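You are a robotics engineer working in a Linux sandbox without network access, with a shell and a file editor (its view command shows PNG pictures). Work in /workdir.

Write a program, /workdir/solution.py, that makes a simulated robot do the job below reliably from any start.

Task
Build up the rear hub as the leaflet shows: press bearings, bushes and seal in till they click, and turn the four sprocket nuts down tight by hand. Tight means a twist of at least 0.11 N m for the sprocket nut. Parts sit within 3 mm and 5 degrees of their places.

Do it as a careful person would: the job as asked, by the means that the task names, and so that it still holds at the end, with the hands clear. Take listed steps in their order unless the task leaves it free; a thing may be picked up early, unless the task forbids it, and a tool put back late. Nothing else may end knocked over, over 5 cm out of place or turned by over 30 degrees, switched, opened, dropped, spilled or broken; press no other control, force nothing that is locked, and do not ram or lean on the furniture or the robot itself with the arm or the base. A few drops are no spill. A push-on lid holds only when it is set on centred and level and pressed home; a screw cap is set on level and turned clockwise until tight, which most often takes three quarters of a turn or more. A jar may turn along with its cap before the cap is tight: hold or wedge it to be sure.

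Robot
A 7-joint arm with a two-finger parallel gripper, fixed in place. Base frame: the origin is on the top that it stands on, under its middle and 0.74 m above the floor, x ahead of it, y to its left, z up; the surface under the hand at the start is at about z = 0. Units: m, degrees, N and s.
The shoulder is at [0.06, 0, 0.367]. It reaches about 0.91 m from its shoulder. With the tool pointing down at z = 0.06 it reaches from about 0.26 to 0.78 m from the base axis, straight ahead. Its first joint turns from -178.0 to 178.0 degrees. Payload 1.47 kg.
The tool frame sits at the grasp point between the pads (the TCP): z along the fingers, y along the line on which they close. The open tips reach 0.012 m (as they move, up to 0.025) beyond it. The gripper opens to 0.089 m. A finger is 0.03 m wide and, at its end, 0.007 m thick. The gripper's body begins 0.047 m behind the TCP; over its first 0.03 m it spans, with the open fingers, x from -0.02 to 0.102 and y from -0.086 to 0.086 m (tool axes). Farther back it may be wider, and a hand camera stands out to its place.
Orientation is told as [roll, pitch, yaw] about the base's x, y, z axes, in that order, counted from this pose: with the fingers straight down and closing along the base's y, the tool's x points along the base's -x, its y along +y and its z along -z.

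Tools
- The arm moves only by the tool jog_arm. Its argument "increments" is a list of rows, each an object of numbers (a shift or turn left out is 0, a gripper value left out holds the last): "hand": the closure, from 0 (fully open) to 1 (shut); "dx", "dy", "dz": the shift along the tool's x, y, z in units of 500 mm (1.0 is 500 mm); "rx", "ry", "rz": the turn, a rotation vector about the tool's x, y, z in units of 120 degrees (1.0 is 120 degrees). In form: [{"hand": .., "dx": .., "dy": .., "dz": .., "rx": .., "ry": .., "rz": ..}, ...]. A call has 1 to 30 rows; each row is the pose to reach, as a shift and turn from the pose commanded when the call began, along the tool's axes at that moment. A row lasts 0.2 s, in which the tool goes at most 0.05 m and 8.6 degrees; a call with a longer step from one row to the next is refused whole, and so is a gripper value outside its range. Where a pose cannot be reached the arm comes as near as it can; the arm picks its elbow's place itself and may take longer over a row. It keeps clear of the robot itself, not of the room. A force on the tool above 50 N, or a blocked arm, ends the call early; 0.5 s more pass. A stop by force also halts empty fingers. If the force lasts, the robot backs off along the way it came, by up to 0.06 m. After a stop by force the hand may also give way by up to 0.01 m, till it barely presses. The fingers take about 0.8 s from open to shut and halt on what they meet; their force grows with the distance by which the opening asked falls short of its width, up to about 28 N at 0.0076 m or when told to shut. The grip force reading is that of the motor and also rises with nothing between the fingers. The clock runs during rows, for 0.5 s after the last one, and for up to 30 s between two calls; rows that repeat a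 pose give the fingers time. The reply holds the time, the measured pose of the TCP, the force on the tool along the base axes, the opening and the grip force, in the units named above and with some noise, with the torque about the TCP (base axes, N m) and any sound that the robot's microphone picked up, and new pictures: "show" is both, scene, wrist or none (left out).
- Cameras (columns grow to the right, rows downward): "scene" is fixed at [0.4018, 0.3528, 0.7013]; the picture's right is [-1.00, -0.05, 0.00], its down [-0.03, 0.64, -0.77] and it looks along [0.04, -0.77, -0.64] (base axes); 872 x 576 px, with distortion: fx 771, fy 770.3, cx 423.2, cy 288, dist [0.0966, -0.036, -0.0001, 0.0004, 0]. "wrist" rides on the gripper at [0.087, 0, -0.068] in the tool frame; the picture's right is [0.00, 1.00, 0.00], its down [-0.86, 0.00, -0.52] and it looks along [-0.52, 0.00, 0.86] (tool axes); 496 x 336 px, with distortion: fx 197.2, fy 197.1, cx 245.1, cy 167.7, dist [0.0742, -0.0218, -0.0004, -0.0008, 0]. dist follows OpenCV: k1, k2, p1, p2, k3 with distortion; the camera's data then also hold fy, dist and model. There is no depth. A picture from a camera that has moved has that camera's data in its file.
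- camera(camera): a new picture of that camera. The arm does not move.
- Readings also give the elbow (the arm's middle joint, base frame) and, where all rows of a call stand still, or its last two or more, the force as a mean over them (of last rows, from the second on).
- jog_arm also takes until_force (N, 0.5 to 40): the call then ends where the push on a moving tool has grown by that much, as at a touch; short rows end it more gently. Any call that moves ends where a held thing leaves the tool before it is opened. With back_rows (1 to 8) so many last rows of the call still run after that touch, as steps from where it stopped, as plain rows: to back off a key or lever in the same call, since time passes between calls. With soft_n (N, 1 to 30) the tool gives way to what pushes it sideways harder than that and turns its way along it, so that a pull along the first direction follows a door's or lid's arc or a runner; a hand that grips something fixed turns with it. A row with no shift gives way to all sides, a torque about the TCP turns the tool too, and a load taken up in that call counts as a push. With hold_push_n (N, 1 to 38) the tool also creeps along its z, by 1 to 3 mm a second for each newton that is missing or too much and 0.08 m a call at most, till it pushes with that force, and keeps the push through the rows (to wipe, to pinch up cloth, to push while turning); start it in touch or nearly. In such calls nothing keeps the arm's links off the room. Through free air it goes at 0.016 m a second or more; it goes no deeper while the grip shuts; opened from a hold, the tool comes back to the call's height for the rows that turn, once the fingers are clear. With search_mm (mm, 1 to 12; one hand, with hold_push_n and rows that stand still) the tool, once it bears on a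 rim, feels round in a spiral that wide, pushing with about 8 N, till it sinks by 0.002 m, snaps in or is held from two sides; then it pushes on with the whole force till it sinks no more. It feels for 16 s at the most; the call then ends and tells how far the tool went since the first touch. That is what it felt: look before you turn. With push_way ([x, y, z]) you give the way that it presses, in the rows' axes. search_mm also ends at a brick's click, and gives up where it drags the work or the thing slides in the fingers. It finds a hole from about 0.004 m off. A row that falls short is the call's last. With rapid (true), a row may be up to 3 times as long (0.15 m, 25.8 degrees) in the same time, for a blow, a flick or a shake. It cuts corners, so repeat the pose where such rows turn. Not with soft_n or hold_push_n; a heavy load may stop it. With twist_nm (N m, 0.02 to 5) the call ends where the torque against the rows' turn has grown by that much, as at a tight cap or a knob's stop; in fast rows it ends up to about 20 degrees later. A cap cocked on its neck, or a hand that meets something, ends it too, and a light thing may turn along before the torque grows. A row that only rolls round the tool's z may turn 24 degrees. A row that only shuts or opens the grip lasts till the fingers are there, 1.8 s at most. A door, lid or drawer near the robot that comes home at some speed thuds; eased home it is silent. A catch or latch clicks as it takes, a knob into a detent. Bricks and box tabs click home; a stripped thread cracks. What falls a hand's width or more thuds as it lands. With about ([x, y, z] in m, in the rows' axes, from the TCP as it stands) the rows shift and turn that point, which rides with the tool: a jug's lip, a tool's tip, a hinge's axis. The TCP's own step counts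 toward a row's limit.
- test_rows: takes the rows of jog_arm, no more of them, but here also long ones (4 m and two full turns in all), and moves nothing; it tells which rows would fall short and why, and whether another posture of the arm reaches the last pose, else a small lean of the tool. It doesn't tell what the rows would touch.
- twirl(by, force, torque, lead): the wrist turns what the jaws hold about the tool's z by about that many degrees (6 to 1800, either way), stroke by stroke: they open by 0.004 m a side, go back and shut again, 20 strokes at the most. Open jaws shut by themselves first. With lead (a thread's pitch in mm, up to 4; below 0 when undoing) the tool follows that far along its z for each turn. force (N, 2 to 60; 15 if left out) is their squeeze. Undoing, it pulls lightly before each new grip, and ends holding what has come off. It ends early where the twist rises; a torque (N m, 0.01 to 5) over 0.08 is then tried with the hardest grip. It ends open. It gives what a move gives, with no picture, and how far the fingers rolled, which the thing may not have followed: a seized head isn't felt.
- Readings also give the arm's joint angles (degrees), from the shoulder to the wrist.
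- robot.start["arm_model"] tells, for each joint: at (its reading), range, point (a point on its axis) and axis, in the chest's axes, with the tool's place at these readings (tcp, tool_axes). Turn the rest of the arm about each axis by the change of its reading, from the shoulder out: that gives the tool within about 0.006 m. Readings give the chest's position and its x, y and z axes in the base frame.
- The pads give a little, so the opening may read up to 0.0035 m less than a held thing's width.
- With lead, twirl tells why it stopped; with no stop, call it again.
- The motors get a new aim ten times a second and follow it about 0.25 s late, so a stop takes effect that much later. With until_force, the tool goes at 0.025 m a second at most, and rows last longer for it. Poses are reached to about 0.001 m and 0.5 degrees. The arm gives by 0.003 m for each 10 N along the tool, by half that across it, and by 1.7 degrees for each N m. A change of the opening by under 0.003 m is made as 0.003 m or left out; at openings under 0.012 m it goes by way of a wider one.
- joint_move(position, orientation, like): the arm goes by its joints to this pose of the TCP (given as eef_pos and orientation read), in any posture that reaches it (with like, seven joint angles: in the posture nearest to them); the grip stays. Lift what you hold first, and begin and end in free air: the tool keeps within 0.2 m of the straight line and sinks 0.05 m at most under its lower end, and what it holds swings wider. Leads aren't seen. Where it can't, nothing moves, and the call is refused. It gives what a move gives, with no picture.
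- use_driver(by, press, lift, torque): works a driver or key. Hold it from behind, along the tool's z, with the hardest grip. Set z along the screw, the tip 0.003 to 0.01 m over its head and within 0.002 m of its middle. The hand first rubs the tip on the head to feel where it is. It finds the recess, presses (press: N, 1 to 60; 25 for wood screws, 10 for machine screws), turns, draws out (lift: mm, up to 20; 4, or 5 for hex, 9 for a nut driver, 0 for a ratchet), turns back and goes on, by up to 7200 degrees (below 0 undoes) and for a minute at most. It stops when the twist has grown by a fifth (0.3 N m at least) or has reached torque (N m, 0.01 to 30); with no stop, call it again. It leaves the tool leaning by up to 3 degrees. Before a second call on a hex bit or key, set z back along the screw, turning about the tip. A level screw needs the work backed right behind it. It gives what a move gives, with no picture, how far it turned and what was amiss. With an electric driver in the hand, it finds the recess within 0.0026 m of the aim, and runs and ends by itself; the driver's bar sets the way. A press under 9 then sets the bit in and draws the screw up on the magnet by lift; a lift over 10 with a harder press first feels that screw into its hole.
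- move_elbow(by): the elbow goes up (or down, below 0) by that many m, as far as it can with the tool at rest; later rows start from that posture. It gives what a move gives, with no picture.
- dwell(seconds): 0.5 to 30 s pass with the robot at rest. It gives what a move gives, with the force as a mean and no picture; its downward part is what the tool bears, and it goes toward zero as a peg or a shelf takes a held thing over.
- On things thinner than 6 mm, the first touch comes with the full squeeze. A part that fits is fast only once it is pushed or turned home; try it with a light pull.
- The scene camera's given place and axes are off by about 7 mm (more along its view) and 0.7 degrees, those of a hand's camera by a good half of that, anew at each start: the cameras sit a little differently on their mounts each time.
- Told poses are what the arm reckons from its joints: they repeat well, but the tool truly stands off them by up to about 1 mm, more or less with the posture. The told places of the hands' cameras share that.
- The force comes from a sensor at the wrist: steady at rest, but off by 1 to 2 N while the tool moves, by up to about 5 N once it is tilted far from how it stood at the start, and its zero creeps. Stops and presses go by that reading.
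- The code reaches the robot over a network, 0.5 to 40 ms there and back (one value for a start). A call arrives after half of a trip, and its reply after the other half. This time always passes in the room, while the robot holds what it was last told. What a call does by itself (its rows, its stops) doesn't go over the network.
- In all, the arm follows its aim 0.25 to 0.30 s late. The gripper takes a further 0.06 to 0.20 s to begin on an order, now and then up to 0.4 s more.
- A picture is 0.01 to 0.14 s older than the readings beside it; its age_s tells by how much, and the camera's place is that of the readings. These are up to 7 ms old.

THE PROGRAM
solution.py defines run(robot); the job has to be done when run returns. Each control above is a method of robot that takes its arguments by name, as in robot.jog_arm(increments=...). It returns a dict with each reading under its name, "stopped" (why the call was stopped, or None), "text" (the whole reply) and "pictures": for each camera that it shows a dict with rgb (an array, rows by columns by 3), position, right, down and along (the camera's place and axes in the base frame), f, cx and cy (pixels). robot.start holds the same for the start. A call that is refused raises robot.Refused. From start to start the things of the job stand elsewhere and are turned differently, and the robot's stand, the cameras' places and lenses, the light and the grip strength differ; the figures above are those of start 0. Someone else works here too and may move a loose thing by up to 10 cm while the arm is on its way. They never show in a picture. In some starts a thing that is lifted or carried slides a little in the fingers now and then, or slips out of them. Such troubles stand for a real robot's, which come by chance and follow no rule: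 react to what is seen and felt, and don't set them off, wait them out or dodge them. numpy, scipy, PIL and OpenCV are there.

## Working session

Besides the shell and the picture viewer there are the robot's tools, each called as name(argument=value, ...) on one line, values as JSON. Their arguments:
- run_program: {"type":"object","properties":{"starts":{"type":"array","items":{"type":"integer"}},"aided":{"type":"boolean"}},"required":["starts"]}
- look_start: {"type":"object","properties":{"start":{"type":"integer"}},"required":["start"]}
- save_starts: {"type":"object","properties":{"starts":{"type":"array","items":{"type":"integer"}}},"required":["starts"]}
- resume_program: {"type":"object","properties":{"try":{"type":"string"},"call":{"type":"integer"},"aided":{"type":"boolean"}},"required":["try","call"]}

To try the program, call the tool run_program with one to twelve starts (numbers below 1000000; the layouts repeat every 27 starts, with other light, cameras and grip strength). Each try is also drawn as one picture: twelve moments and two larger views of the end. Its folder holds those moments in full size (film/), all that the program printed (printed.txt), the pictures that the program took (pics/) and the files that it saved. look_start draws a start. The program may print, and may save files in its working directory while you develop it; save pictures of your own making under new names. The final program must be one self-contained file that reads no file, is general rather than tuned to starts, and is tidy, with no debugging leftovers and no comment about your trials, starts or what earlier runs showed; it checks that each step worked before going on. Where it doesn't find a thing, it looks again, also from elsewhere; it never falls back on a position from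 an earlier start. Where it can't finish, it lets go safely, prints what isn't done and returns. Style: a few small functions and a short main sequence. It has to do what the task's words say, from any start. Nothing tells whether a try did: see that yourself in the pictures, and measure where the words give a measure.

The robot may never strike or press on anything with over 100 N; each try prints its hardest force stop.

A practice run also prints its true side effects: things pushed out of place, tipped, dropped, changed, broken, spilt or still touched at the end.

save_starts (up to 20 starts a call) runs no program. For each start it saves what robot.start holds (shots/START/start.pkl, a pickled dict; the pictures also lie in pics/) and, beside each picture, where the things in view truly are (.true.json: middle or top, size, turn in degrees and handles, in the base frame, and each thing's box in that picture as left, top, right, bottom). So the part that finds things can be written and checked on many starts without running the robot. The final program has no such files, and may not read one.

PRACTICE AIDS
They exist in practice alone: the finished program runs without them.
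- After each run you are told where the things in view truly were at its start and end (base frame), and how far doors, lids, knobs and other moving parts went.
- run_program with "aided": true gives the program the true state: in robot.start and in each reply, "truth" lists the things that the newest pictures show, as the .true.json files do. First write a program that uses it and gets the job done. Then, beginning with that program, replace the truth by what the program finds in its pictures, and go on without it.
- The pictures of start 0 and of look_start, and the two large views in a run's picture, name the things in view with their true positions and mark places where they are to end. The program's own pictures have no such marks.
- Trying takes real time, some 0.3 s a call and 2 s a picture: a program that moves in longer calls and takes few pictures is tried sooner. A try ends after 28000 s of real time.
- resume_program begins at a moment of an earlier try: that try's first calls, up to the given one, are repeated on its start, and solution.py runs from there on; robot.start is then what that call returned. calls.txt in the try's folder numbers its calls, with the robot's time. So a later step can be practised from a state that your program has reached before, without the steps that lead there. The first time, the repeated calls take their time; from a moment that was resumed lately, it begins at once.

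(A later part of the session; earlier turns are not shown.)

```bash
cd /workdir; ls -la . src dev; wc -l src/*.py
```

```text
.:
total 52
drwxr-xr-x  9 agent agent 4096 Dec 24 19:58 .
drwxr-xr-x 22 root  root  4096 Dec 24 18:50 ..
drwxr-xr-x  2 agent agent 4096 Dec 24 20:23 dev
drwxr-xr-x  2 agent agent 4096 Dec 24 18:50 pics
drwxr-xr-x 25 agent agent 4096 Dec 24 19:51 runs
drwxr-xr-x 42 agent agent 4096 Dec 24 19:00 shots
-rw-r--r--  1 agent agent 6993 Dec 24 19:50 solution.py
drwxr-xr-x  2 agent agent 4096 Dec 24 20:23 src
drwxr-xr-x  3 agent agent 4096 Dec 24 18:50 start0
-rw-r--r--  1 agent agent  628 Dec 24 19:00 tab.py
drwxr-xr-x  2 agent agent 4096 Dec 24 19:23 v

dev:
total 132
drwxr-xr-x 2 agent agent  4096 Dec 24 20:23 .
drwxr-xr-x 9 agent agent  4096 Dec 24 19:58 ..
-rw-r--r-- 1 agent agent  2572 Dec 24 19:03 base.py
-rwxr-xr-x 1 agent agent    61 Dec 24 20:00 build.sh
-rw-r--r-- 1 agent agent  3953 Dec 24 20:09 cal.pkl
-rw-r--r-- 1 agent agent  2082 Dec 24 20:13 data.py
-rw-r--r-- 1 agent agent  1348 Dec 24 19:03 ex1.py
-rw-r--r-- 1 agent agent  2127 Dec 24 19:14 ex2.py
-rw-r--r-- 1 agent agent  2112 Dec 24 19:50 ex3.py
-rw-r--r-- 1 agent agent  2428 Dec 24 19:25 ex4.py
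-rw-r--r-- 1 agent agent  3085 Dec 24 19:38 ex5.py
-rw-r--r-- 1 agent agent  3975 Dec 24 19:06 fitgeo.py
-rw-r--r-- 1 agent agent  2309 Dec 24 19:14 kin.py
-rw-r--r-- 1 agent agent   423 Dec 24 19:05 mont.py
-rw-r--r-- 1 agent agent 49428 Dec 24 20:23 sol.py
-rw-r--r-- 1 agent agent   564 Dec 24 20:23 t_board.py
-rw-r--r-- 1 agent agent  1583 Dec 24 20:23 t_cal.py
-rw-r--r-- 1 agent agent  1317 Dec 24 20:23 t_near.py
-rw-r--r-- 1 agent agent  1573 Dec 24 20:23 t_parts.py
-rw-r--r-- 1 agent agent  2103 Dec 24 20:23 t_plan.py
-rw-r--r-- 1 agent agent  1038 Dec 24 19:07 topv.py

src:
total 76
drwxr-xr-x 2 agent agent  4096 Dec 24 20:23 .
drwxr-xr-x 9 agent agent  4096 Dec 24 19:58 ..
-rw-r--r-- 1 agent agent  1870 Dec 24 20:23 00_head.py
-rw-r--r-- 1 agent agent   745 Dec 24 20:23 05_debug.py
-rw-r--r-- 1 agent agent  3205 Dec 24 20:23 10_geometry.py
-rw-r--r-- 1 agent agent  9315 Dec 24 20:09 20_view.py
-rw-r--r-- 1 agent agent 14077 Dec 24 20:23 25_parts.py
-rw-r--r-- 1 agent agent  1379 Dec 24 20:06 28_hand.py
-rw-r--r-- 1 agent agent  3362 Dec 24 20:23 30_bench.py
-rw-r--r-- 1 agent agent  9257 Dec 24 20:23 35_arm.py
-rw-r--r-- 1 agent agent  6218 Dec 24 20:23 40_plan.py
   48 src/00_head.py
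    5 src/05_debug.py
   94 src/10_geometry.py
  189 src/20_view.py
  274 src/25_parts.py
   31 src/28_hand.py
   69 src/30_bench.py
  182 src/35_arm.py
  123 src/40_plan.py
 1015 total
```

```bash
cd /workdir; cat src/00_head.py src/05_debug.py src/10_geometry.py src/20_view.py
```

```text
"""Builds up the rear hub in the order of the leaflet.

The scene camera finds the parts board; the wrist camera, calibrated on the
hub, finds every part just before it is taken. Parts that lie, lean or stand
out of upright reach are first stood on a free spot of the board. Lengths are
in metres, angles in degrees, places in the base frame.
"""
from collections import namedtuple
from functools import partial
from itertools import product

import cv2
import numpy as np
from scipy.ndimage import map_coordinates
from scipy.optimize import least_squares
from scipy.spatial.transform import Rotation

X, Y, Z = np.eye(3)
MM = 0.001

BOARD_HALF = np.array([0.3198, 0.1598])
BOARD_TOP = 0.018

# A small part is a ring: its sizes, its look, the radii of the edges on its face, and the depth of a good grip.
Kind = namedtuple('Kind', 'name radius bore height look edges hold')
TUBE = Kind('spacer tube', 0.011, 0.0087, 0.050, 'black', (0.0087, 0.011), 0.012)
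ORANGE = Kind('orange bearing', 0.020, 0.0086, 0.012, 'orange', (0.0086, 0.0112, 0.0173), 0.0065)
BUSH = Kind('drive bush', 0.0123, 0.0073, 0.020, 'black', (0.0053, 0.0073, 0.0123), 0.010)
BLUE = Kind('blue bearing', 0.0235, 0.010, 0.014, 'blue', (0.010, 0.0127, 0.0203), 0.007)
SEAL = Kind('dust seal', 0.0235, 0.014, 0.008, 'brown', (0.0137, 0.0235), 0.0045)
NUT = Kind('sprocket nut', 0.0092, 0.0051, 0.011, 'steel', (0.0051,), 0.0055)
COLLAR = Kind('axle collar', 0.014, 0.0086, 0.024, 'steel', (0.0086, 0.014), 0.010)
KINDS = TUBE, ORANGE, BUSH, BLUE, SEAL, NUT, COLLAR

POCKET_CIRCLE = 0.043
STUD_CIRCLE = 0.052
CARRIER_RISE = 0.061      # from the board to its place on the hub
HUB_TOP, BOSS_TOP, STUD_TOP = 0.093, 0.120, 0.128


class Trouble(Exception):
    """A step that cannot be finished."""


class Lost(Trouble):
    """A thing is not where it was, or has left the fingers: worth another try."""


np.set_printoptions(precision=4, suppress=True, linewidth=200)  # DEBUG
CLOCK = [None]  # DEBUG
def log(*words): print('%6.1f' % (CLOCK[0].reply['time'] if CLOCK[0] else 0), *[round(float(w), 4) if isinstance(w, float) else w for w in words])  # DEBUG
def brief(part): return part and '%s %s tilt %.0f to %.0f score %.2f' % (part.kind.name, part.centre, np.degrees(np.arccos(min(1, abs(part.axis[2])))), bearing(part.axis), part.score)  # DEBUG
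def said(reply): return ' | '.join(l[:150] for l in reply['text'].split('\n') if not l.startswith(('joints allow', 'stops so far', 'mean force')) and l.split(':')[0] not in ('time', 'eef_pos', 'orientation', 'width', 'finger_force', 'joint angles', 'elbow', 'chest position', 'chest axes'))  # DEBUG
# ---------------------------------------------------------------- geometry

def unit(v):
    return v / np.linalg.norm(v, axis=-1, keepdims=True)


def turn(axis, angle):
    return Rotation.from_rotvec(np.multiply(axis, angle), degrees=True).as_matrix()


def heading(angle):
    a = np.radians(angle)
    return np.stack([np.cos(a), np.sin(a), 0 * a], -1)


def bearing(v):
    return np.degrees(np.arctan2(v[1], v[0]))


def wrap(angle, period=360):
    return (angle + period / 2) % period - period / 2


def at_height(p, z):
    return np.array([p[0], p[1], z])


def gap(p, q):
    """Distance on the level."""
    return np.linalg.norm(np.asarray(p)[..., :2] - np.asarray(q)[..., :2], axis=-1)


def grid(*axes):
    return np.stack(np.meshgrid(*axes, indexing='ij'), -1).reshape(-1, len(axes))


def steps(reach, step):
    return np.arange(-round(reach / step), round(reach / step) + 1) * step


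class Frame:
    """A place on the table with a turn about the vertical."""

    def __init__(self, x, y, yaw):
        self.pose, self.origin, self.yaw = np.array([x, y, yaw]), np.array([x, y, 0.0]), yaw
        self.axes = turn(Z, yaw)

    def world(self, local):
        return np.asarray(local) @ self.axes.T + self.origin

    def local(self, world):
        return (np.asarray(world) - self.origin) @ self.axes

    def corner(self, index, radius, z):
        """One of four places on a circle, such as a pocket or a stud."""
        return self.world(radius * heading(45 + 90 * index) + z * Z)


def off_board(board, points):
    """Level distance from the board's outline, below 0 over the board."""
    return (np.abs(board.local(points)[..., :2]) - BOARD_HALF).max(-1)


def floor_under(board, points):
    return np.where(off_board(board, points) < 0, BOARD_TOP, 0.0)


# An outline is an array of points on edges, with a second array a little further along them.

def circles(*specs):
    """Level circles, each given as (radius, z) or, four times round, as (radius, z, pitch radius)."""
    rings = []
    for radius, z, *pitch in specs:
        angles = np.linspace(0, 360, int(12 + 900 * radius), endpoint=False)
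        ring = radius * heading(np.stack([angles, angles + 1])) + z * Z
        rings += [ring + pitch[0] * heading(45 + 90 * i) for i in range(4)] if pitch else [ring]
    return np.concatenate(rings, 1)


def board_outline():
    corners = np.c_[BOARD_HALF * [[1, 1], [-1, 1], [-1, -1], [1, -1]], [BOARD_TOP] * 4]
    share = np.linspace(0.02, 0.98, 40)[:, None] + np.array([0, 0.002])[:, None, None]
    return np.concatenate([a + share * (b - a) for a, b in zip(corners, np.roll(corners, -1, 0))], 1)


BOARD_OUTLINE = board_outline()
HUB_OUTLINE = circles((0.0261, 0.093), (0.0212, 0.093), (0.0629, 0.0912), (0.0598, 0.0912),
                      (0.0168, 0.093, POCKET_CIRCLE), (0.0135, 0.093, POCKET_CIRCLE))
CARRIER_OUTLINE = circles((0.064, 0.047), (0.029, 0.057), (0.0239, 0.057), (0.004, 0.067, STUD_CIRCLE))
SPROCKET_OUTLINE = circles((0.0297, 0.038), (0.0053, 0.038, STUD_CIRCLE))
MOUNTED_OUTLINE = CARRIER_OUTLINE + CARRIER_RISE * Z
WHEEL_OUTLINE = circles((0.0295, 0.115), (0.0239, 0.119), (0.004, STUD_TOP, STUD_CIRCLE), (0.0053, 0.115, STUD_CIRCLE))


# ---------------------------------------------------------------- pictures

def sample(image, pixels, order=1):
    """The picture's values at pixels given as column + i * row; 0 outside it."""
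    return map_coordinates(image, [pixels.imag, pixels.real], order=order, prefilter=False)


class View:
    """A picture and the camera that took it."""

    def __init__(self, picture, mount=np.zeros(6)):
        self.rgb = np.asarray(picture['rgb'], np.float32)
        self.lens = np.array([[picture['f'], 0, picture['cx']],
                              [0, picture.get('fy', picture['f']), picture['cy']], [0, 0, 1]])
        self.dist = np.array(picture.get('dist', np.zeros(5)), float)
        axes = np.c_[picture['right'], picture['down'], picture['along']]
        self.told = np.array(picture['position']), Rotation.from_matrix(axes).as_matrix()
        self.remount(mount)
        self.tone = np.sqrt(self.rgb + 4)
        smooth = cv2.GaussianBlur(self.tone, (0, 0), 0.6)
        slope = np.gradient(smooth, axis=1) + 1j * np.gradient(smooth, axis=0)
        self.edges = (slope ** 2).sum(2) / ((np.abs(slope) ** 2).sum(2) + 0.35 ** 2)

    def remount(self, mount):
        """Corrects the told place by a shift (mm) and a turn in the camera's axes."""
        place, axes = self.told
        self.place, self.axes = place + axes @ mount[:3] * MM, axes @ turn(mount[3:], 1)

    def project(self, points):
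        p = (points - self.place) @ self.axes
        ray = (p[..., 0] + 1j * p[..., 1]) / np.maximum(p[..., 2], 0.01)
        square = np.minimum(ray.real ** 2 + ray.imag ** 2, 3)
        ray = ray * (1 + square * (self.dist[0] + square * self.dist[1]))
        (fx, _, cx), (_, fy, cy) = self.lens[:2]
        return cx + fx * ray.real + 1j * (cy + fy * ray.imag)

    def inside(self, pixels, margin=0):
        rows, columns = self.rgb.shape[:2]
        return ((np.abs(pixels.real - (columns - 1) / 2) < columns / 2 - margin)
                & (np.abs(pixels.imag - (rows - 1) / 2) < rows / 2 - margin))

    def colours(self, points):
        pixels = self.project(points)
        return np.stack([sample(self.rgb[..., c], pixels) for c in range(3)], -1)

    def edge_match(self, pixels, along):
        """How well the picture's edges run through these pixels in these directions, -1 to 1."""
        return -(sample(self.edges, pixels) * np.conj(along) / (along + 1e-9)).real

    def nearest_edges(self, outline, reach):
        """The strongest edge within reach (pixels) of each point: its pixel, the normal, and if found."""
        pixels, ahead = self.project(outline)
        normal = 1j * (ahead - pixels) / np.abs(ahead - pixels + 1e-9)
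        offsets = steps(reach + 0.75, 0.25)
        across = pixels[:, None] + normal[:, None] * offsets
        profile = np.stack([sample(self.tone[..., c], across, 3) for c in range(3)], -1)
        contrast = np.linalg.norm(profile[:, 4:] - profile[:, :-4], axis=2)
        peak = contrast.argmax(1)
        inner = np.clip(peak, 1, contrast.shape[1] - 2)
        a, b, c = (contrast[np.arange(len(peak)), inner + i] for i in (-1, 0, 1))
        shift = offsets[inner + 2] + 0.125 * (a - c) / (a - 2 * b + c - 1e-9)
        return pixels + shift * normal, normal, (peak == inner) & (b > 0.25) & self.inside(pixels, reach + 3)


def outline_match(views, outline, poses):
    """The mean edge match of an outline for each pose (x, y, yaw)."""
    scores = np.zeros(len(poses))
    for yaw in np.unique(poses[:, 2]):
        chosen = np.flatnonzero(poses[:, 2] == yaw)
        for batch in np.array_split(chosen, len(chosen) // 1000 + 1):
            points = (outline @ turn(Z, yaw).T)[:, None] + (poses[batch] * [1, 1, 0])[:, None]
            for view in views:
                pixels, ahead = view.project(points)
                scores[batch] += view.edge_match(pixels, ahead - pixels).mean(1) / len(views)
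    return scores


def edge_errors(views, outline, frames, reach):
    """Finds the edges near each view's own frame; gives their misfit as a function of a common pose."""
    seen = [view.nearest_edges(frame.world(outline), reach) for view, frame in zip(views, frames)]

    def errors(pose):
        points = Frame(*pose).world(outline[0])
        return np.concatenate([((view.project(points) - edge) * np.conj(normal)).real[found]
                               for view, (edge, normal, found) in zip(views, seen)])
    return errors


def best_fit(errors, first, scale):
    """Robust least squares, held lightly to the first guess."""
    x = np.zeros(len(first))
    for loss in ('soft_l1', 'cauchy'):
        x = least_squares(lambda x: np.r_[errors(first + x * scale), 0.02 * x], x,
                          loss=loss, f_scale=0.4, ftol=1e-5).x
    return first + x * scale


def snap(views, outline, frame):
    for reach in (2.5, 1.5, 1.2):
        frame = Frame(*best_fit(edge_errors(views, outline, [frame] * len(views), reach), frame.pose, [MM, MM, 1]))
    return frame


def find_outline(views, outline, centre, reach, yaws=steps(45, 5)[1:]):
    """Searches round a centre for a thing with fourfold symmetry; gives the match and its frame."""
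    spots = grid(steps(reach, 0.002), steps(reach, 0.002), [0]) + at_height(centre, 0)
    round_middle = np.abs(gap(outline[0], Z) - gap(outline[1], Z)) < 1e-9
    spots = spots[np.argsort(-outline_match(views, outline[:, round_middle][:, ::2], spots))[:40]]
    poses = np.concatenate([spots + [0, 0, yaw] for yaw in yaws])
    frame = snap(views, outline, Frame(*poses[outline_match(views, outline, poses).argmax()]))
    return outline_match(views, outline, frame.pose[None])[0], frame


def find_hub_roughly(view, centre):
    """Finds the hub before the camera is calibrated; gives the match, its frame and a first mount."""
    trials = []
    for shift in steps(15, 5):
        mount = np.r_[Z * shift, 0, 0, 0]
        view.remount(mount)
        trials.append((*find_outline([view], HUB_OUTLINE, centre, 0.11), mount))
    return max(trials, key=lambda trial: trial[0])


def fit_board(views, board):
    """Refines the board's frame by its edges in the wrist camera's views."""
    for reach_x, reach_y, step in ((0, 0.04, 0.002), (0.08, 0.002, 0.002), (0.004, 0.004, 0.001)):
        spots = board.world(grid(steps(reach_x, step), steps(reach_y, step), [0]))
        yaws = board.yaw + (steps(3, 0.5) if reach_y > 0.01 else steps(0.25, 0.25))
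        poses = np.concatenate([spots + [0, 0, yaw] for yaw in yaws])
        board = Frame(*poses[outline_match(views, BOARD_OUTLINE, poses).argmax()])
    return snap(views, BOARD_OUTLINE, board)


def calibrate(hub_views, board_views, hub, board, mount):
    """Fits the hub's and the board's frames and the wrist camera's mount to all views at once."""
    views = hub_views + board_views

    def errors(x):
        for view in views:
            view.remount(x[6:])
        return np.concatenate([term(pose) for term, pose in zip(terms, (x[:3], x[3:6]))])

    for view in views:
        view.remount(mount)
    hubs = [find_outline([view], HUB_OUTLINE, hub.origin, 0.016, hub.yaw + steps(3, 3))[1] for view in hub_views]
    for stage, reach in enumerate((2, 1.5, 4, 3, 2, 1.2)):
        terms = [edge_errors(hub_views, HUB_OUTLINE, hubs, min(reach, 2))]
        if stage >= 2:
            board = fit_board(views, board) if stage == 2 else board
            terms.append(edge_errors(views, BOARD_OUTLINE, [board] * len(views), reach))
        x = best_fit(errors, np.r_[hub.pose, board.pose, mount], [MM, MM, 1] * 2 + [1] * 6)
        errors(x)
        hub, board, mount = Frame(*x[:3]), Frame(*x[3:6]), x[6:]
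        hubs = [hub] * len(hub_views)
    return hub, board, mount


def tint(rgb):
    """Redness and blueness, which do not change with the amount of light."""
    return np.log((rgb[..., ::2] + 4) / (rgb[..., 1:2] + 4))


def find_board(view):
    """The board in the scene picture, with x toward the carrier and y toward the leaflet."""
    tints = tint(view.rgb).reshape(-1, 2)
    table = np.median(tints[tints[:, 0] < np.percentile(tints[:, 0], 5) + 0.08], 0)

    def wood_and_table(points):
        red, blue = np.moveaxis(tint(view.colours(points)) - table, -1, 0)
        return (red > 0.2) & (np.abs(red - blue - 0.41) < 0.12), np.hypot(red, blue) < 0.12

    cell, axis = 0.005, steps(1.1, 0.005)
    spots = grid(axis, axis, [BOARD_TOP]).reshape(len(axis), len(axis), 3)
    masks = np.float32(wood_and_table(spots))
    size = tuple(int(n) for n in 2 * BOARD_HALF[::-1] // cell // 2 * 2 + 1)
    fits = []
    for yaw in range(0, 180, 2):
        spin = cv2.getRotationMatrix2D((len(axis) // 2,) * 2, -yaw, 1)
        wood, green = (cv2.warpAffine(mask, spin, mask.shape) for mask in masks)
        score = cv2.blur(wood - green, size) * (cv2.blur(green, (size[0] + 12, size[1] + 12))
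                                                - cv2.blur(green, size)).clip(0)
        best = np.unravel_index(score.argmax(), score.shape)
        fits.append((score.max(), *(turn(Z, yaw) @ spots[best])[:2], yaw))
    score, x, y, yaw = max(fits)
    back_row = grid(steps(0.28, 0.01), steps(0.04, 0.01) + 0.06, [0.05])
    either_way = Frame(x, y, yaw), Frame(x, y, yaw + 180)
    return min(either_way, key=lambda b: wood_and_table(b.world(back_row))[0].mean()) if score > 0.04 else None
```

```bash
cd /workdir; cat src/25_parts.py src/28_hand.py src/30_bench.py
```

```text
# ---------------------------------------------------------------- finding the small parts

Part = namedtuple('Part', 'kind centre axis score')

# Tints of the coloured parts, taken relative to the board's wood.
WOOD_TINT = np.array([0.11, -0.22])
TINTS = {'grey': (-0.1, 0.19), 'orange': (0.49, -0.24), 'blue': (-0.58, 0.71), 'brown': (0.55, 0.02)}
TABLE_TINT = np.array([-0.31, 0.07])


def ramp(value, low, high):
    return np.clip((value - low) / (high - low), 0, 1)


def blur(image, sigma):
    return cv2.GaussianBlur(np.float32(image), (0, 0), sigma)


def grown(mask, pixels):
    return cv2.dilate(np.uint8(mask), np.ones((2 * pixels + 1,) * 2, np.uint8)) > 0


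def hull_mask(view, points):
    """The pixels that the convex hull of these points covers."""
    mask = np.zeros(view.rgb.shape[:2], np.uint8)
    points = points[(points - view.place) @ view.axes[:, 2] > 0.02]
    if len(points) > 2:
        pixels = view.project(points)
        cv2.fillConvexPoly(mask, cv2.convexHull(np.int32(np.c_[pixels.real, pixels.imag].round())), 1)
    return mask > 0


def ground_points(view, z):
    """Where each pixel's ray meets the level z."""
    rows, columns = view.rgb.shape[:2]
    pixels = grid(np.arange(rows), np.arange(columns))[:, None, ::-1].astype(np.float32)
    rays = np.c_[cv2.undistortPoints(pixels, view.lens, view.dist)[:, 0], np.ones(len(pixels))] @ view.axes.T
    return (view.place + rays * (view.place[2] - z) / np.maximum(-rays[:, 2:], 0.05)).reshape(rows, columns, 3)


def on_bench(board, spots, sure):
    """Which spots lie within the hull of those that surely show the board or the table."""
    cells = np.int32(board.local(spots)[..., :2] / MM + 600).clip(0, 1199)
    plan = np.zeros((1200, 1200), np.uint8)
    if sure.any():
        cv2.fillConvexPoly(plan, cv2.convexHull(cells[sure]), 1)
    return plan[cells[..., 1], cells[..., 0]] > 0


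def usual_light(light, mask):
    """The brightness of the masked surface round each pixel."""
    overall = np.median(light[mask]) if mask.any() else 130
    return (cv2.blur(light * mask, (61, 61)) + 0.02 * overall) / (cv2.blur(np.float32(mask), (61, 61)) + 0.02)


def look_maps(view, board, hidden):
    """For each look of part, how much each pixel speaks for it (1) or against it (-1)."""
    low = ground_points(view, 0)
    top = off_board(board, ground_points(view, BOARD_TOP)) < 0
    wooden = top | (off_board(board, low) < 0)
    rgb = blur(view.rgb, 0.6)
    tints, light = tint(rgb), rgb.mean(2)
    tints -= np.median(tints[top & ~hidden], 0) if (top & ~hidden).sum() > 500 else WOOD_TINT
    green = (np.linalg.norm(tints - TABLE_TINT, axis=2) < 0.08) & ~hidden & (off_board(board, low) < 0.2)
    bench = ~grown(~on_bench(board, low, ~grown(~green, 1) | wooden), 1)

    near_wood = blur(wooden, 2)
    greenness = np.clip(tints @ TABLE_TINT / (TABLE_TINT @ TABLE_TINT),
                        ramp(near_wood, 0.4, 0), ramp(near_wood, 1, 0.6))
    oddness = np.linalg.norm(tints - greenness[..., None] * TABLE_TINT, axis=2)
    plain = (oddness < 0.05) & bench & ~hidden
    to_wood = light / usual_light(light, plain & top)
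    to_ground = np.where(wooden, to_wood, light / usual_light(light, plain & ~wooden))
    odd = ramp(oddness, 0.04, 0.12)
    away = {look: np.linalg.norm(tints - tone, axis=2) for look, tone in TINTS.items()}
    nearest = np.min(list(away.values()), 0)
    like = {look: ramp(d, 0.4, 0.25) * ramp(d - nearest, 0.08, 0) for look, d in away.items()}
    grey = odd * like.pop('grey')
    shaded = np.where(top, 0.42, 0.25) * ramp(to_ground, 0.85, 0.6)
    maps = {look: np.maximum(share, 0.5 * grey) for look, share in like.items()}
    maps['steel'] = np.maximum(grey, shaded) * (0.75 + 0.25 * ramp(to_wood, 0.3, 0.45))
    maps['black'] = np.maximum(np.maximum(grey, shaded), top * ramp(to_wood, 0.55, 0.35)) * ramp(to_wood, 0.8, 0.5)
    maps = {look: np.float32((2 * share - 1) * bench) for look, share in maps.items()}
    maps['black'] += ~bench * (0.3 - 1.3 * ramp(to_wood, 0.45, 0.75))
    return maps


def rims(kind, centres, axes, eye):
    """As seen from the eye: the outline of a ring at each of these poses, and its near face's two edges."""
    to_eye = eye - centres
    height = (to_eye * axes).sum(1, keepdims=True)
    side = to_eye - height * axes + 1e-9
    up, front = np.where(height < 0, -axes, axes), unit(side)
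    half = np.arccos(np.minimum(kind.radius / np.linalg.norm(side, axis=1, keepdims=True), 1))
    face_shows = np.abs(height) > kind.height / 2

    def arc(start, end, count, radius, level):
        angles = (start + (end - start) * np.linspace(0, 1, count))[..., None]
        return ((centres + level * kind.height * up)[:, None]
                + radius * (np.cos(angles) * front[:, None] + np.sin(angles) * np.cross(up, front)[:, None]))

    far = arc(-half, half, 11, kind.radius, -0.5)
    near = arc(half, np.where(face_shows, 2 * np.pi - half, -half), 15, kind.radius, 0.5)
    share = np.linspace(0.2, 1, 5)[:, None]
    outline = np.concatenate([far, far[:, -1:] + share[:-1] * (near[:, :1] - far[:, -1:]),
                              near, near[:, -1:] + share * (far[:, :1] - near[:, -1:])], 1)
    return outline, arc(-half, half, 9, kind.radius, 0.5), arc(0 * half, 2 * np.pi, 15, kind.bore, 0.5), face_shows[:, 0]


def clipped_by_board(board, points, eye):
    """Moves the points that the board hides to its edge; also tells which those are."""
    through = board.local(eye + (points - eye) * (eye[2] - BOARD_TOP) / (eye[2] - points[..., 2:]))
    beyond = np.abs(through[..., :2]) - BOARD_HALF
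    hidden = (points[..., 2] < BOARD_TOP - MM) & (beyond.max(-1) < 0)
    through[..., :2] -= np.sign(through[..., :2]) * beyond * (beyond == beyond.max(-1, keepdims=True))
    return np.where(hidden[..., None], board.world(through), points), hidden


class Evidence:
    """What one wrist picture tells of small parts."""

    def __init__(self, view, board, hidden):
        self.view, self.board = view, board
        self.maps, self.known = look_maps(view, board, hidden), np.ones(hidden.shape, np.float32)
        self.forget(hidden)

    def forget(self, mask):
        """Takes pixels that something else explains out of the account."""
        self.known[mask] = 0
        self.maps = {look: image * self.known for look, image in self.maps.items()}
        self.sums = {look: image.cumsum(1) - image / 2 for look, image in self.maps.items()}

    def within(self, look, loops):
        """The sum of a look's map within each closed loop of pixels, by Green's theorem."""
        last = self.known.shape[1] - 1
        middle, rise = (loops[:, 1:] + loops[:, :-1]) / 2, np.diff(loops.imag)
        rim, axis = (sample(self.sums[look], np.clip(column, 0, last) + 1j * middle.imag)
                     for column in (middle.real, middle.real.mean(1, keepdims=True)))
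        return ((rim - axis) * rise).sum(1) * np.sign((middle.real * rise).sum(1))

    def along(self, lines, weight=1):
        """The length of each line of pixels that runs on edges."""
        middle, step = (lines[:, 1:] + lines[:, :-1]) / 2, np.diff(lines)
        return (self.view.edge_match(middle, step) * np.abs(step) * sample(self.known, middle) * weight).sum(1)

    def support(self, kind, centres, axes):
        """How much of the picture (square mm) a part at each of these poses explains."""
        view = self.view
        outline, face, bore, face_shows = rims(kind, centres, axes, view.place)
        outline, hidden = clipped_by_board(self.board, outline, view.place)
        outline, face, bore = view.project(outline), view.project(face), view.project(bore)
        pixel = np.maximum((centres - view.place) @ view.axes[:, 2], 0.05) / view.lens[0, 0] / MM
        area = self.within(kind.look, outline) - face_shows * np.minimum(self.within(kind.look, bore), 0)
        length = self.along(outline, ~hidden[:, 1:]) + face_shows * (self.along(face) + 1.5 * self.along(bore))
        return area * pixel ** 2 + 2 * length * pixel

    def outline(self, part):
        return rims(part.kind, part.centre[None], part.axis[None], self.view.place)[0][0]

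    def surroundings(self, part):
        """How much the pixels just outside a part look like it, -1 to 1."""
        outline = self.outline(part)
        return sample(self.maps[part.kind.look], self.view.project(outline + 0.005 * unit(outline - part.centre))).mean()

    def sight(self, centres):
        """How well this picture shows these spots, 0 to 1."""
        pixels = self.view.project(centres[:, None] + 0.012 * heading(np.arange(0, 360, 45)))
        return sample(self.known, pixels).mean(1) * ramp(np.linalg.norm(centres - self.view.place, axis=1), 0.45, 0.15)


def resting(kind, poses):
    """Centres and axes of a part at rest; a pose is x, y, the floor's z, and the bearing and tilt of its axis."""
    tilt = np.radians(poses[:, 4:])
    axes = np.sin(tilt) * heading(poses[:, 3]) + np.cos(tilt) * Z
    return poses[:, :3] + Z * (kind.radius * np.abs(np.sin(tilt)) + kind.height / 2 * np.abs(np.cos(tilt))), axes


def pose_scores(evidence, weights, kind, poses):
    """The pictures' support for each pose, less what speaks against the part resting so."""
    board = evidence[0].board
    centres, axes = resting(kind, poses)
    support = sum(w * e.support(kind, centres, axes) for e, w in zip(evidence, weights))
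    level = heading(poses[:, 3] + 90)
    ring = heading(np.arange(0, 360, 15)) * kind.radius
    ring = ring[:, :1] * level[:, None] + ring[:, 1:2] * np.cross(axes, level)[:, None]
    body = np.concatenate([(centres + share * kind.height * axes)[:, None] + ring for share in (-0.5, 0, 0.5)], 1)
    clear = np.maximum(off_board(board, body), body[..., 2] - BOARD_TOP).min(1) / MM
    overhang = (poses[:, 2] > 0) * off_board(board, centres) / MM
    leaning = poses[:, 4] % 90 != 0
    wrong = np.maximum([-clear - 1, overhang - 1, leaning * (clear - 2)], 0)
    return support - 15 * (wrong ** 2).sum(0) - 40 * leaning


def climb(score, pose, stride):
    """Pattern search for the best pose near this one."""
    moves = grid(*[[0, -1, 1] if s else [0] for s in stride]) * stride
    for _ in range(30):
        scores = score(pose + moves)
        pose = pose + moves[scores.argmax()]
        if scores.argmax() == 0:
            moves = moves / 2
            if moves[:, 0].max() < 0.2 * MM:
                break
    return scores.max(), pose


def postures(board, spot):
    """The ways a part may rest near a spot: floor, bearings, tilt, and the search's strides in these two."""
    edge = off_board(board, spot)
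    floors = [z for z, there in ((0, edge > -0.025), (BOARD_TOP, edge < 0.025)) if there]
    ways = [(z, [0], 0, [0, 0]) for z in floors] + [(z, range(0, 180, 20), 90, [10, 0]) for z in floors]
    return ways + [(0, range(0, 360, 45), 37, [14, 8])] * int(abs(edge - 0.01) < 0.035)


def fit_part(evidence, kinds, spot):
    """The kind and pose that best explain what the pictures show round a spot; None if nothing does."""
    sights = np.array([e.sight(spot[None])[0] for e in evidence])
    best = [i for i in np.argsort(-sights)[:4] if sights[i] > 0.15 * sights.max()]
    if not best:
        return None
    evidence, weights = [evidence[i] for i in best], sights[best] / sights[best].sum()
    ray = spot - evidence[0].view.place
    seeds = []
    for kind, (floor, bearings, tilt, stride) in product(kinds, postures(evidence[0].board, spot)):
        height = resting(kind, np.array([[0, 0, floor, 0, tilt]]))[0][0, 2]
        x, y, _ = spot + ray * (height - spot[2]) / ray[2]
        shifts = steps(0.8, 0.27) * max(kind.radius, kind.height / 2)
        poses = grid(x + shifts, y + shifts, [floor], bearings, [tilt])
        score = partial(pose_scores, evidence, weights, kind)
        scores = score(poses)
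        seeds.append((scores.max(), kind, score, poses[scores.argmax()], [2 * MM, 2 * MM, 0, *stride]))
    fits = [(*climb(*seed[2:]), seed[1]) for seed in sorted(seeds, key=lambda seed: -seed[0])[:5]]
    score, pose, kind = max(fits, key=lambda fit: fit[0])
    centres, axes = resting(kind, pose[None])
    part = Part(kind, centres[0], axes[0], score / (4 * kind.radius ** 2 / MM ** 2))
    alone = sum(w * e.surroundings(part) for e, w in zip(evidence, weights)) < 0.1
    return part if alone and part.score > 0.24 else None


def centred(part, view):
    """An upright part with its centre set by the edges on its top face."""
    top = part.centre[2] + part.kind.height / 2
    spots = grid(steps(0.002, 0.0002), steps(0.002, 0.0002), [0]) + at_height(part.centre, 0)
    match = outline_match([view], circles(*[(radius, top) for radius in part.kind.edges]), spots)
    return part._replace(centre=at_height(spots[match.argmax()], part.centre[2])) if match.max() > 0.4 else part


def likely_spots(evidence, look, spots):
    """The spots where the pictures agree on a blob of this look, the clearest first."""
    sights = np.array([e.sight(spots) for e in evidence])
    blobs = np.array([sample(blur(np.maximum(e.maps[look], 0), 3.5), e.view.project(spots)) for e in evidence])
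    strength = (blobs * sights).sum(0) / (sights.sum(0) + 0.1)
    peaks = []
    while strength.max() > 0.13 and len(peaks) < 25:
        peaks.append(spots[strength.argmax()])
        strength[gap(spots, peaks[-1]) < 0.016] = 0
    return peaks


def find_parts(evidence, spots):
    """All small parts that the pictures show among these spots."""
    spots = spots + np.outer(floor_under(evidence[0].board, spots) + 0.011, Z)
    parts = []
    for looks in (['blue'], ['orange'], ['brown'], ['black', 'steel']):
        for spot in likely_spots(evidence, looks[-1], spots):
            if all(gap(spot, part.centre) > part.kind.radius + 0.005 for part in parts):
                part = fit_part(evidence, [kind for kind in KINDS if kind.look in looks], spot)
                if part:
                    parts.append(part)
                    for e in evidence:
                        e.forget(grown(hull_mask(e.view, e.outline(part)), 1))
    return parts


# ---------------------------------------------------------------- the hand's shape

OPEN = 0.0888
CAMERA = np.array([0.087, 0, -0.068])
SIGHT = np.array([-0.517, 0, 0.856])


def tip_reach(width):
    """How far the fingertips stand out beyond the TCP at this opening."""
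    return np.sqrt(0.055 ** 2 - (width / 2 - 0.0089) ** 2) - 0.030


def finger_shape(width):
    """Points on the two fingers and their links, in the tool's frame."""
    points = [(x * half, width / 2 + y * thick, tip_reach(width) - back)
              for back, half, thick in ((0, 0.015, 0.007), (0.008, 0.015, 0.007), (0.016, 0.015, 0.008),
                                        (0.026, 0.015, 0.010), (0.036, 0.016, 0.018), (0.046, 0.017, 0.029),
                                        (0.055, 0.017, 0.042), (0.07, 0.017, 0.042))
              for x in (-1, -0.5, 0, 0.5, 1) for y in (0, 0.5, 1)]
    return np.array([points, np.multiply(points, [1, -1, 1])])


def block(half_x, half_y, backs, x=0.0):
    return grid(x + np.linspace(-half_x, half_x, 4), np.linspace(-half_y, half_y, 5), -np.array(backs))


BODY_SHAPE = np.concatenate([block(0.02, 0.038, [0.047]), block(0.03, 0.045, [0.077, 0.1]),
                             block(0.038, 0.045, [0.125, 0.15, 0.18, 0.21]), block(0.045, 0.05, [0.24, 0.28, 0.31]),
                             block(0.016, 0.016, [0.057, 0.097], x=0.088)])


# ---------------------------------------------------------------- what stands where

Drum = namedtuple('Drum', 'centre axis radius height')

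STAND_LOW, STAND_HIGH = np.array([-0.14, -0.12, 0.06]), np.array([0.14, 0.22, 0.10])
SHOULDER = np.array([0.06, 0, 0])


def drum(centre, radius, low, high):
    return Drum(at_height(centre, (low + high) / 2), Z, radius, high - low)


def drum_of(part):
    return Drum(part.centre, part.axis, part.kind.radius, part.kind.height)


def drum_points(d):
    """Points on a drum's two rims."""
    across = unit(np.cross(d.axis, [0.6, 0.8, 0.1]))
    ring = d.radius * heading(np.arange(0, 360, 12))[:, :2] @ [across, np.cross(d.axis, across)]
    return np.concatenate([d.centre + end * d.height * d.axis + ring for end in (-0.5, 0.5)])


def outward(point):
    """The bearing of a point from the arm's first joint."""
    return bearing(point - SHOULDER)


class Bench:
    """The board, the hub and the loose parts, as last seen."""

    def __init__(self, board):
        self.board, self.parts = board, []
        self.hub, self.outline, self.top = Frame(*board.world([0, 0.07, 0])[:2], board.yaw), HUB_OUTLINE, 0.096
        self.carrier = Frame(*board.world([0.22, 0.075, 0])[:2], board.yaw)
        self.sprocket = Frame(*board.world([-0.215, 0.05, 0])[:2], board.yaw)
        self.battens = self.sprocket

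    def large_things(self, but=None):
        things = ((self.hub, 0.079, self.top), (self.carrier, 0.065, 0.068), (self.sprocket, 0.077, 0.039))
        return ([drum(frame.origin, radius, 0, top) for frame, radius, top in things if frame and frame is not but]
                + [drum(self.battens.origin, 0.082, 0, 0.032), drum(0 * Z, 0.115, 0, 0.06),
                   drum(SHOULDER, 0.075, 0.1, 0.45)])

    def forget(self, part):
        self.parts = [other for other in self.parts if other is not part]

    def clearance(self, points, but=None):
        """The distance from each point to the nearest thing, leaving one out."""
        drums = self.large_things(but) + [drum_of(part) for part in self.parts if part is not but]
        centres, axes, radii, heights = (np.array(column) for column in zip(*drums))
        offsets = points[:, None] - centres
        along = np.einsum('pdi,di->pd', offsets, axes)
        across = np.sqrt(np.maximum(np.einsum('pdi,pdi->pd', offsets, offsets) - along ** 2, 0))
        u, v, z = self.board.local(points).T
        return np.min([np.maximum(across - radii, np.abs(along) - heights / 2).min(1), z,
                       np.maximum(off_board(self.board, points), z - BOARD_TOP),
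                       np.maximum(STAND_LOW - points, points - STAND_HIGH).max(1),
                       np.max([0.87 * (0.175 + 0.55 * z - v), z - 0.3, np.abs(u) - 0.27], 0)], 0)

    def free_spots(self, but):
        """Spots on the board within easy reach, the roomiest first."""
        spots = self.board.world(grid(steps(0.27, 0.015), steps(0.045, 0.015) - 0.06, [BOARD_TOP]))
        room = np.min([gap(spots, d.centre) - d.radius - 0.5 * d.height for d in
                       self.large_things() + [drum_of(part) for part in self.parts if part is not but]], 0)
        return spots[np.argsort(np.maximum(np.abs(gap(spots, SHOULDER) - 0.48), 0.1) - np.minimum(room, 0.05)
                                + 0.1 * np.abs(self.board.local(spots)[:, 1] + 0.07))]
```

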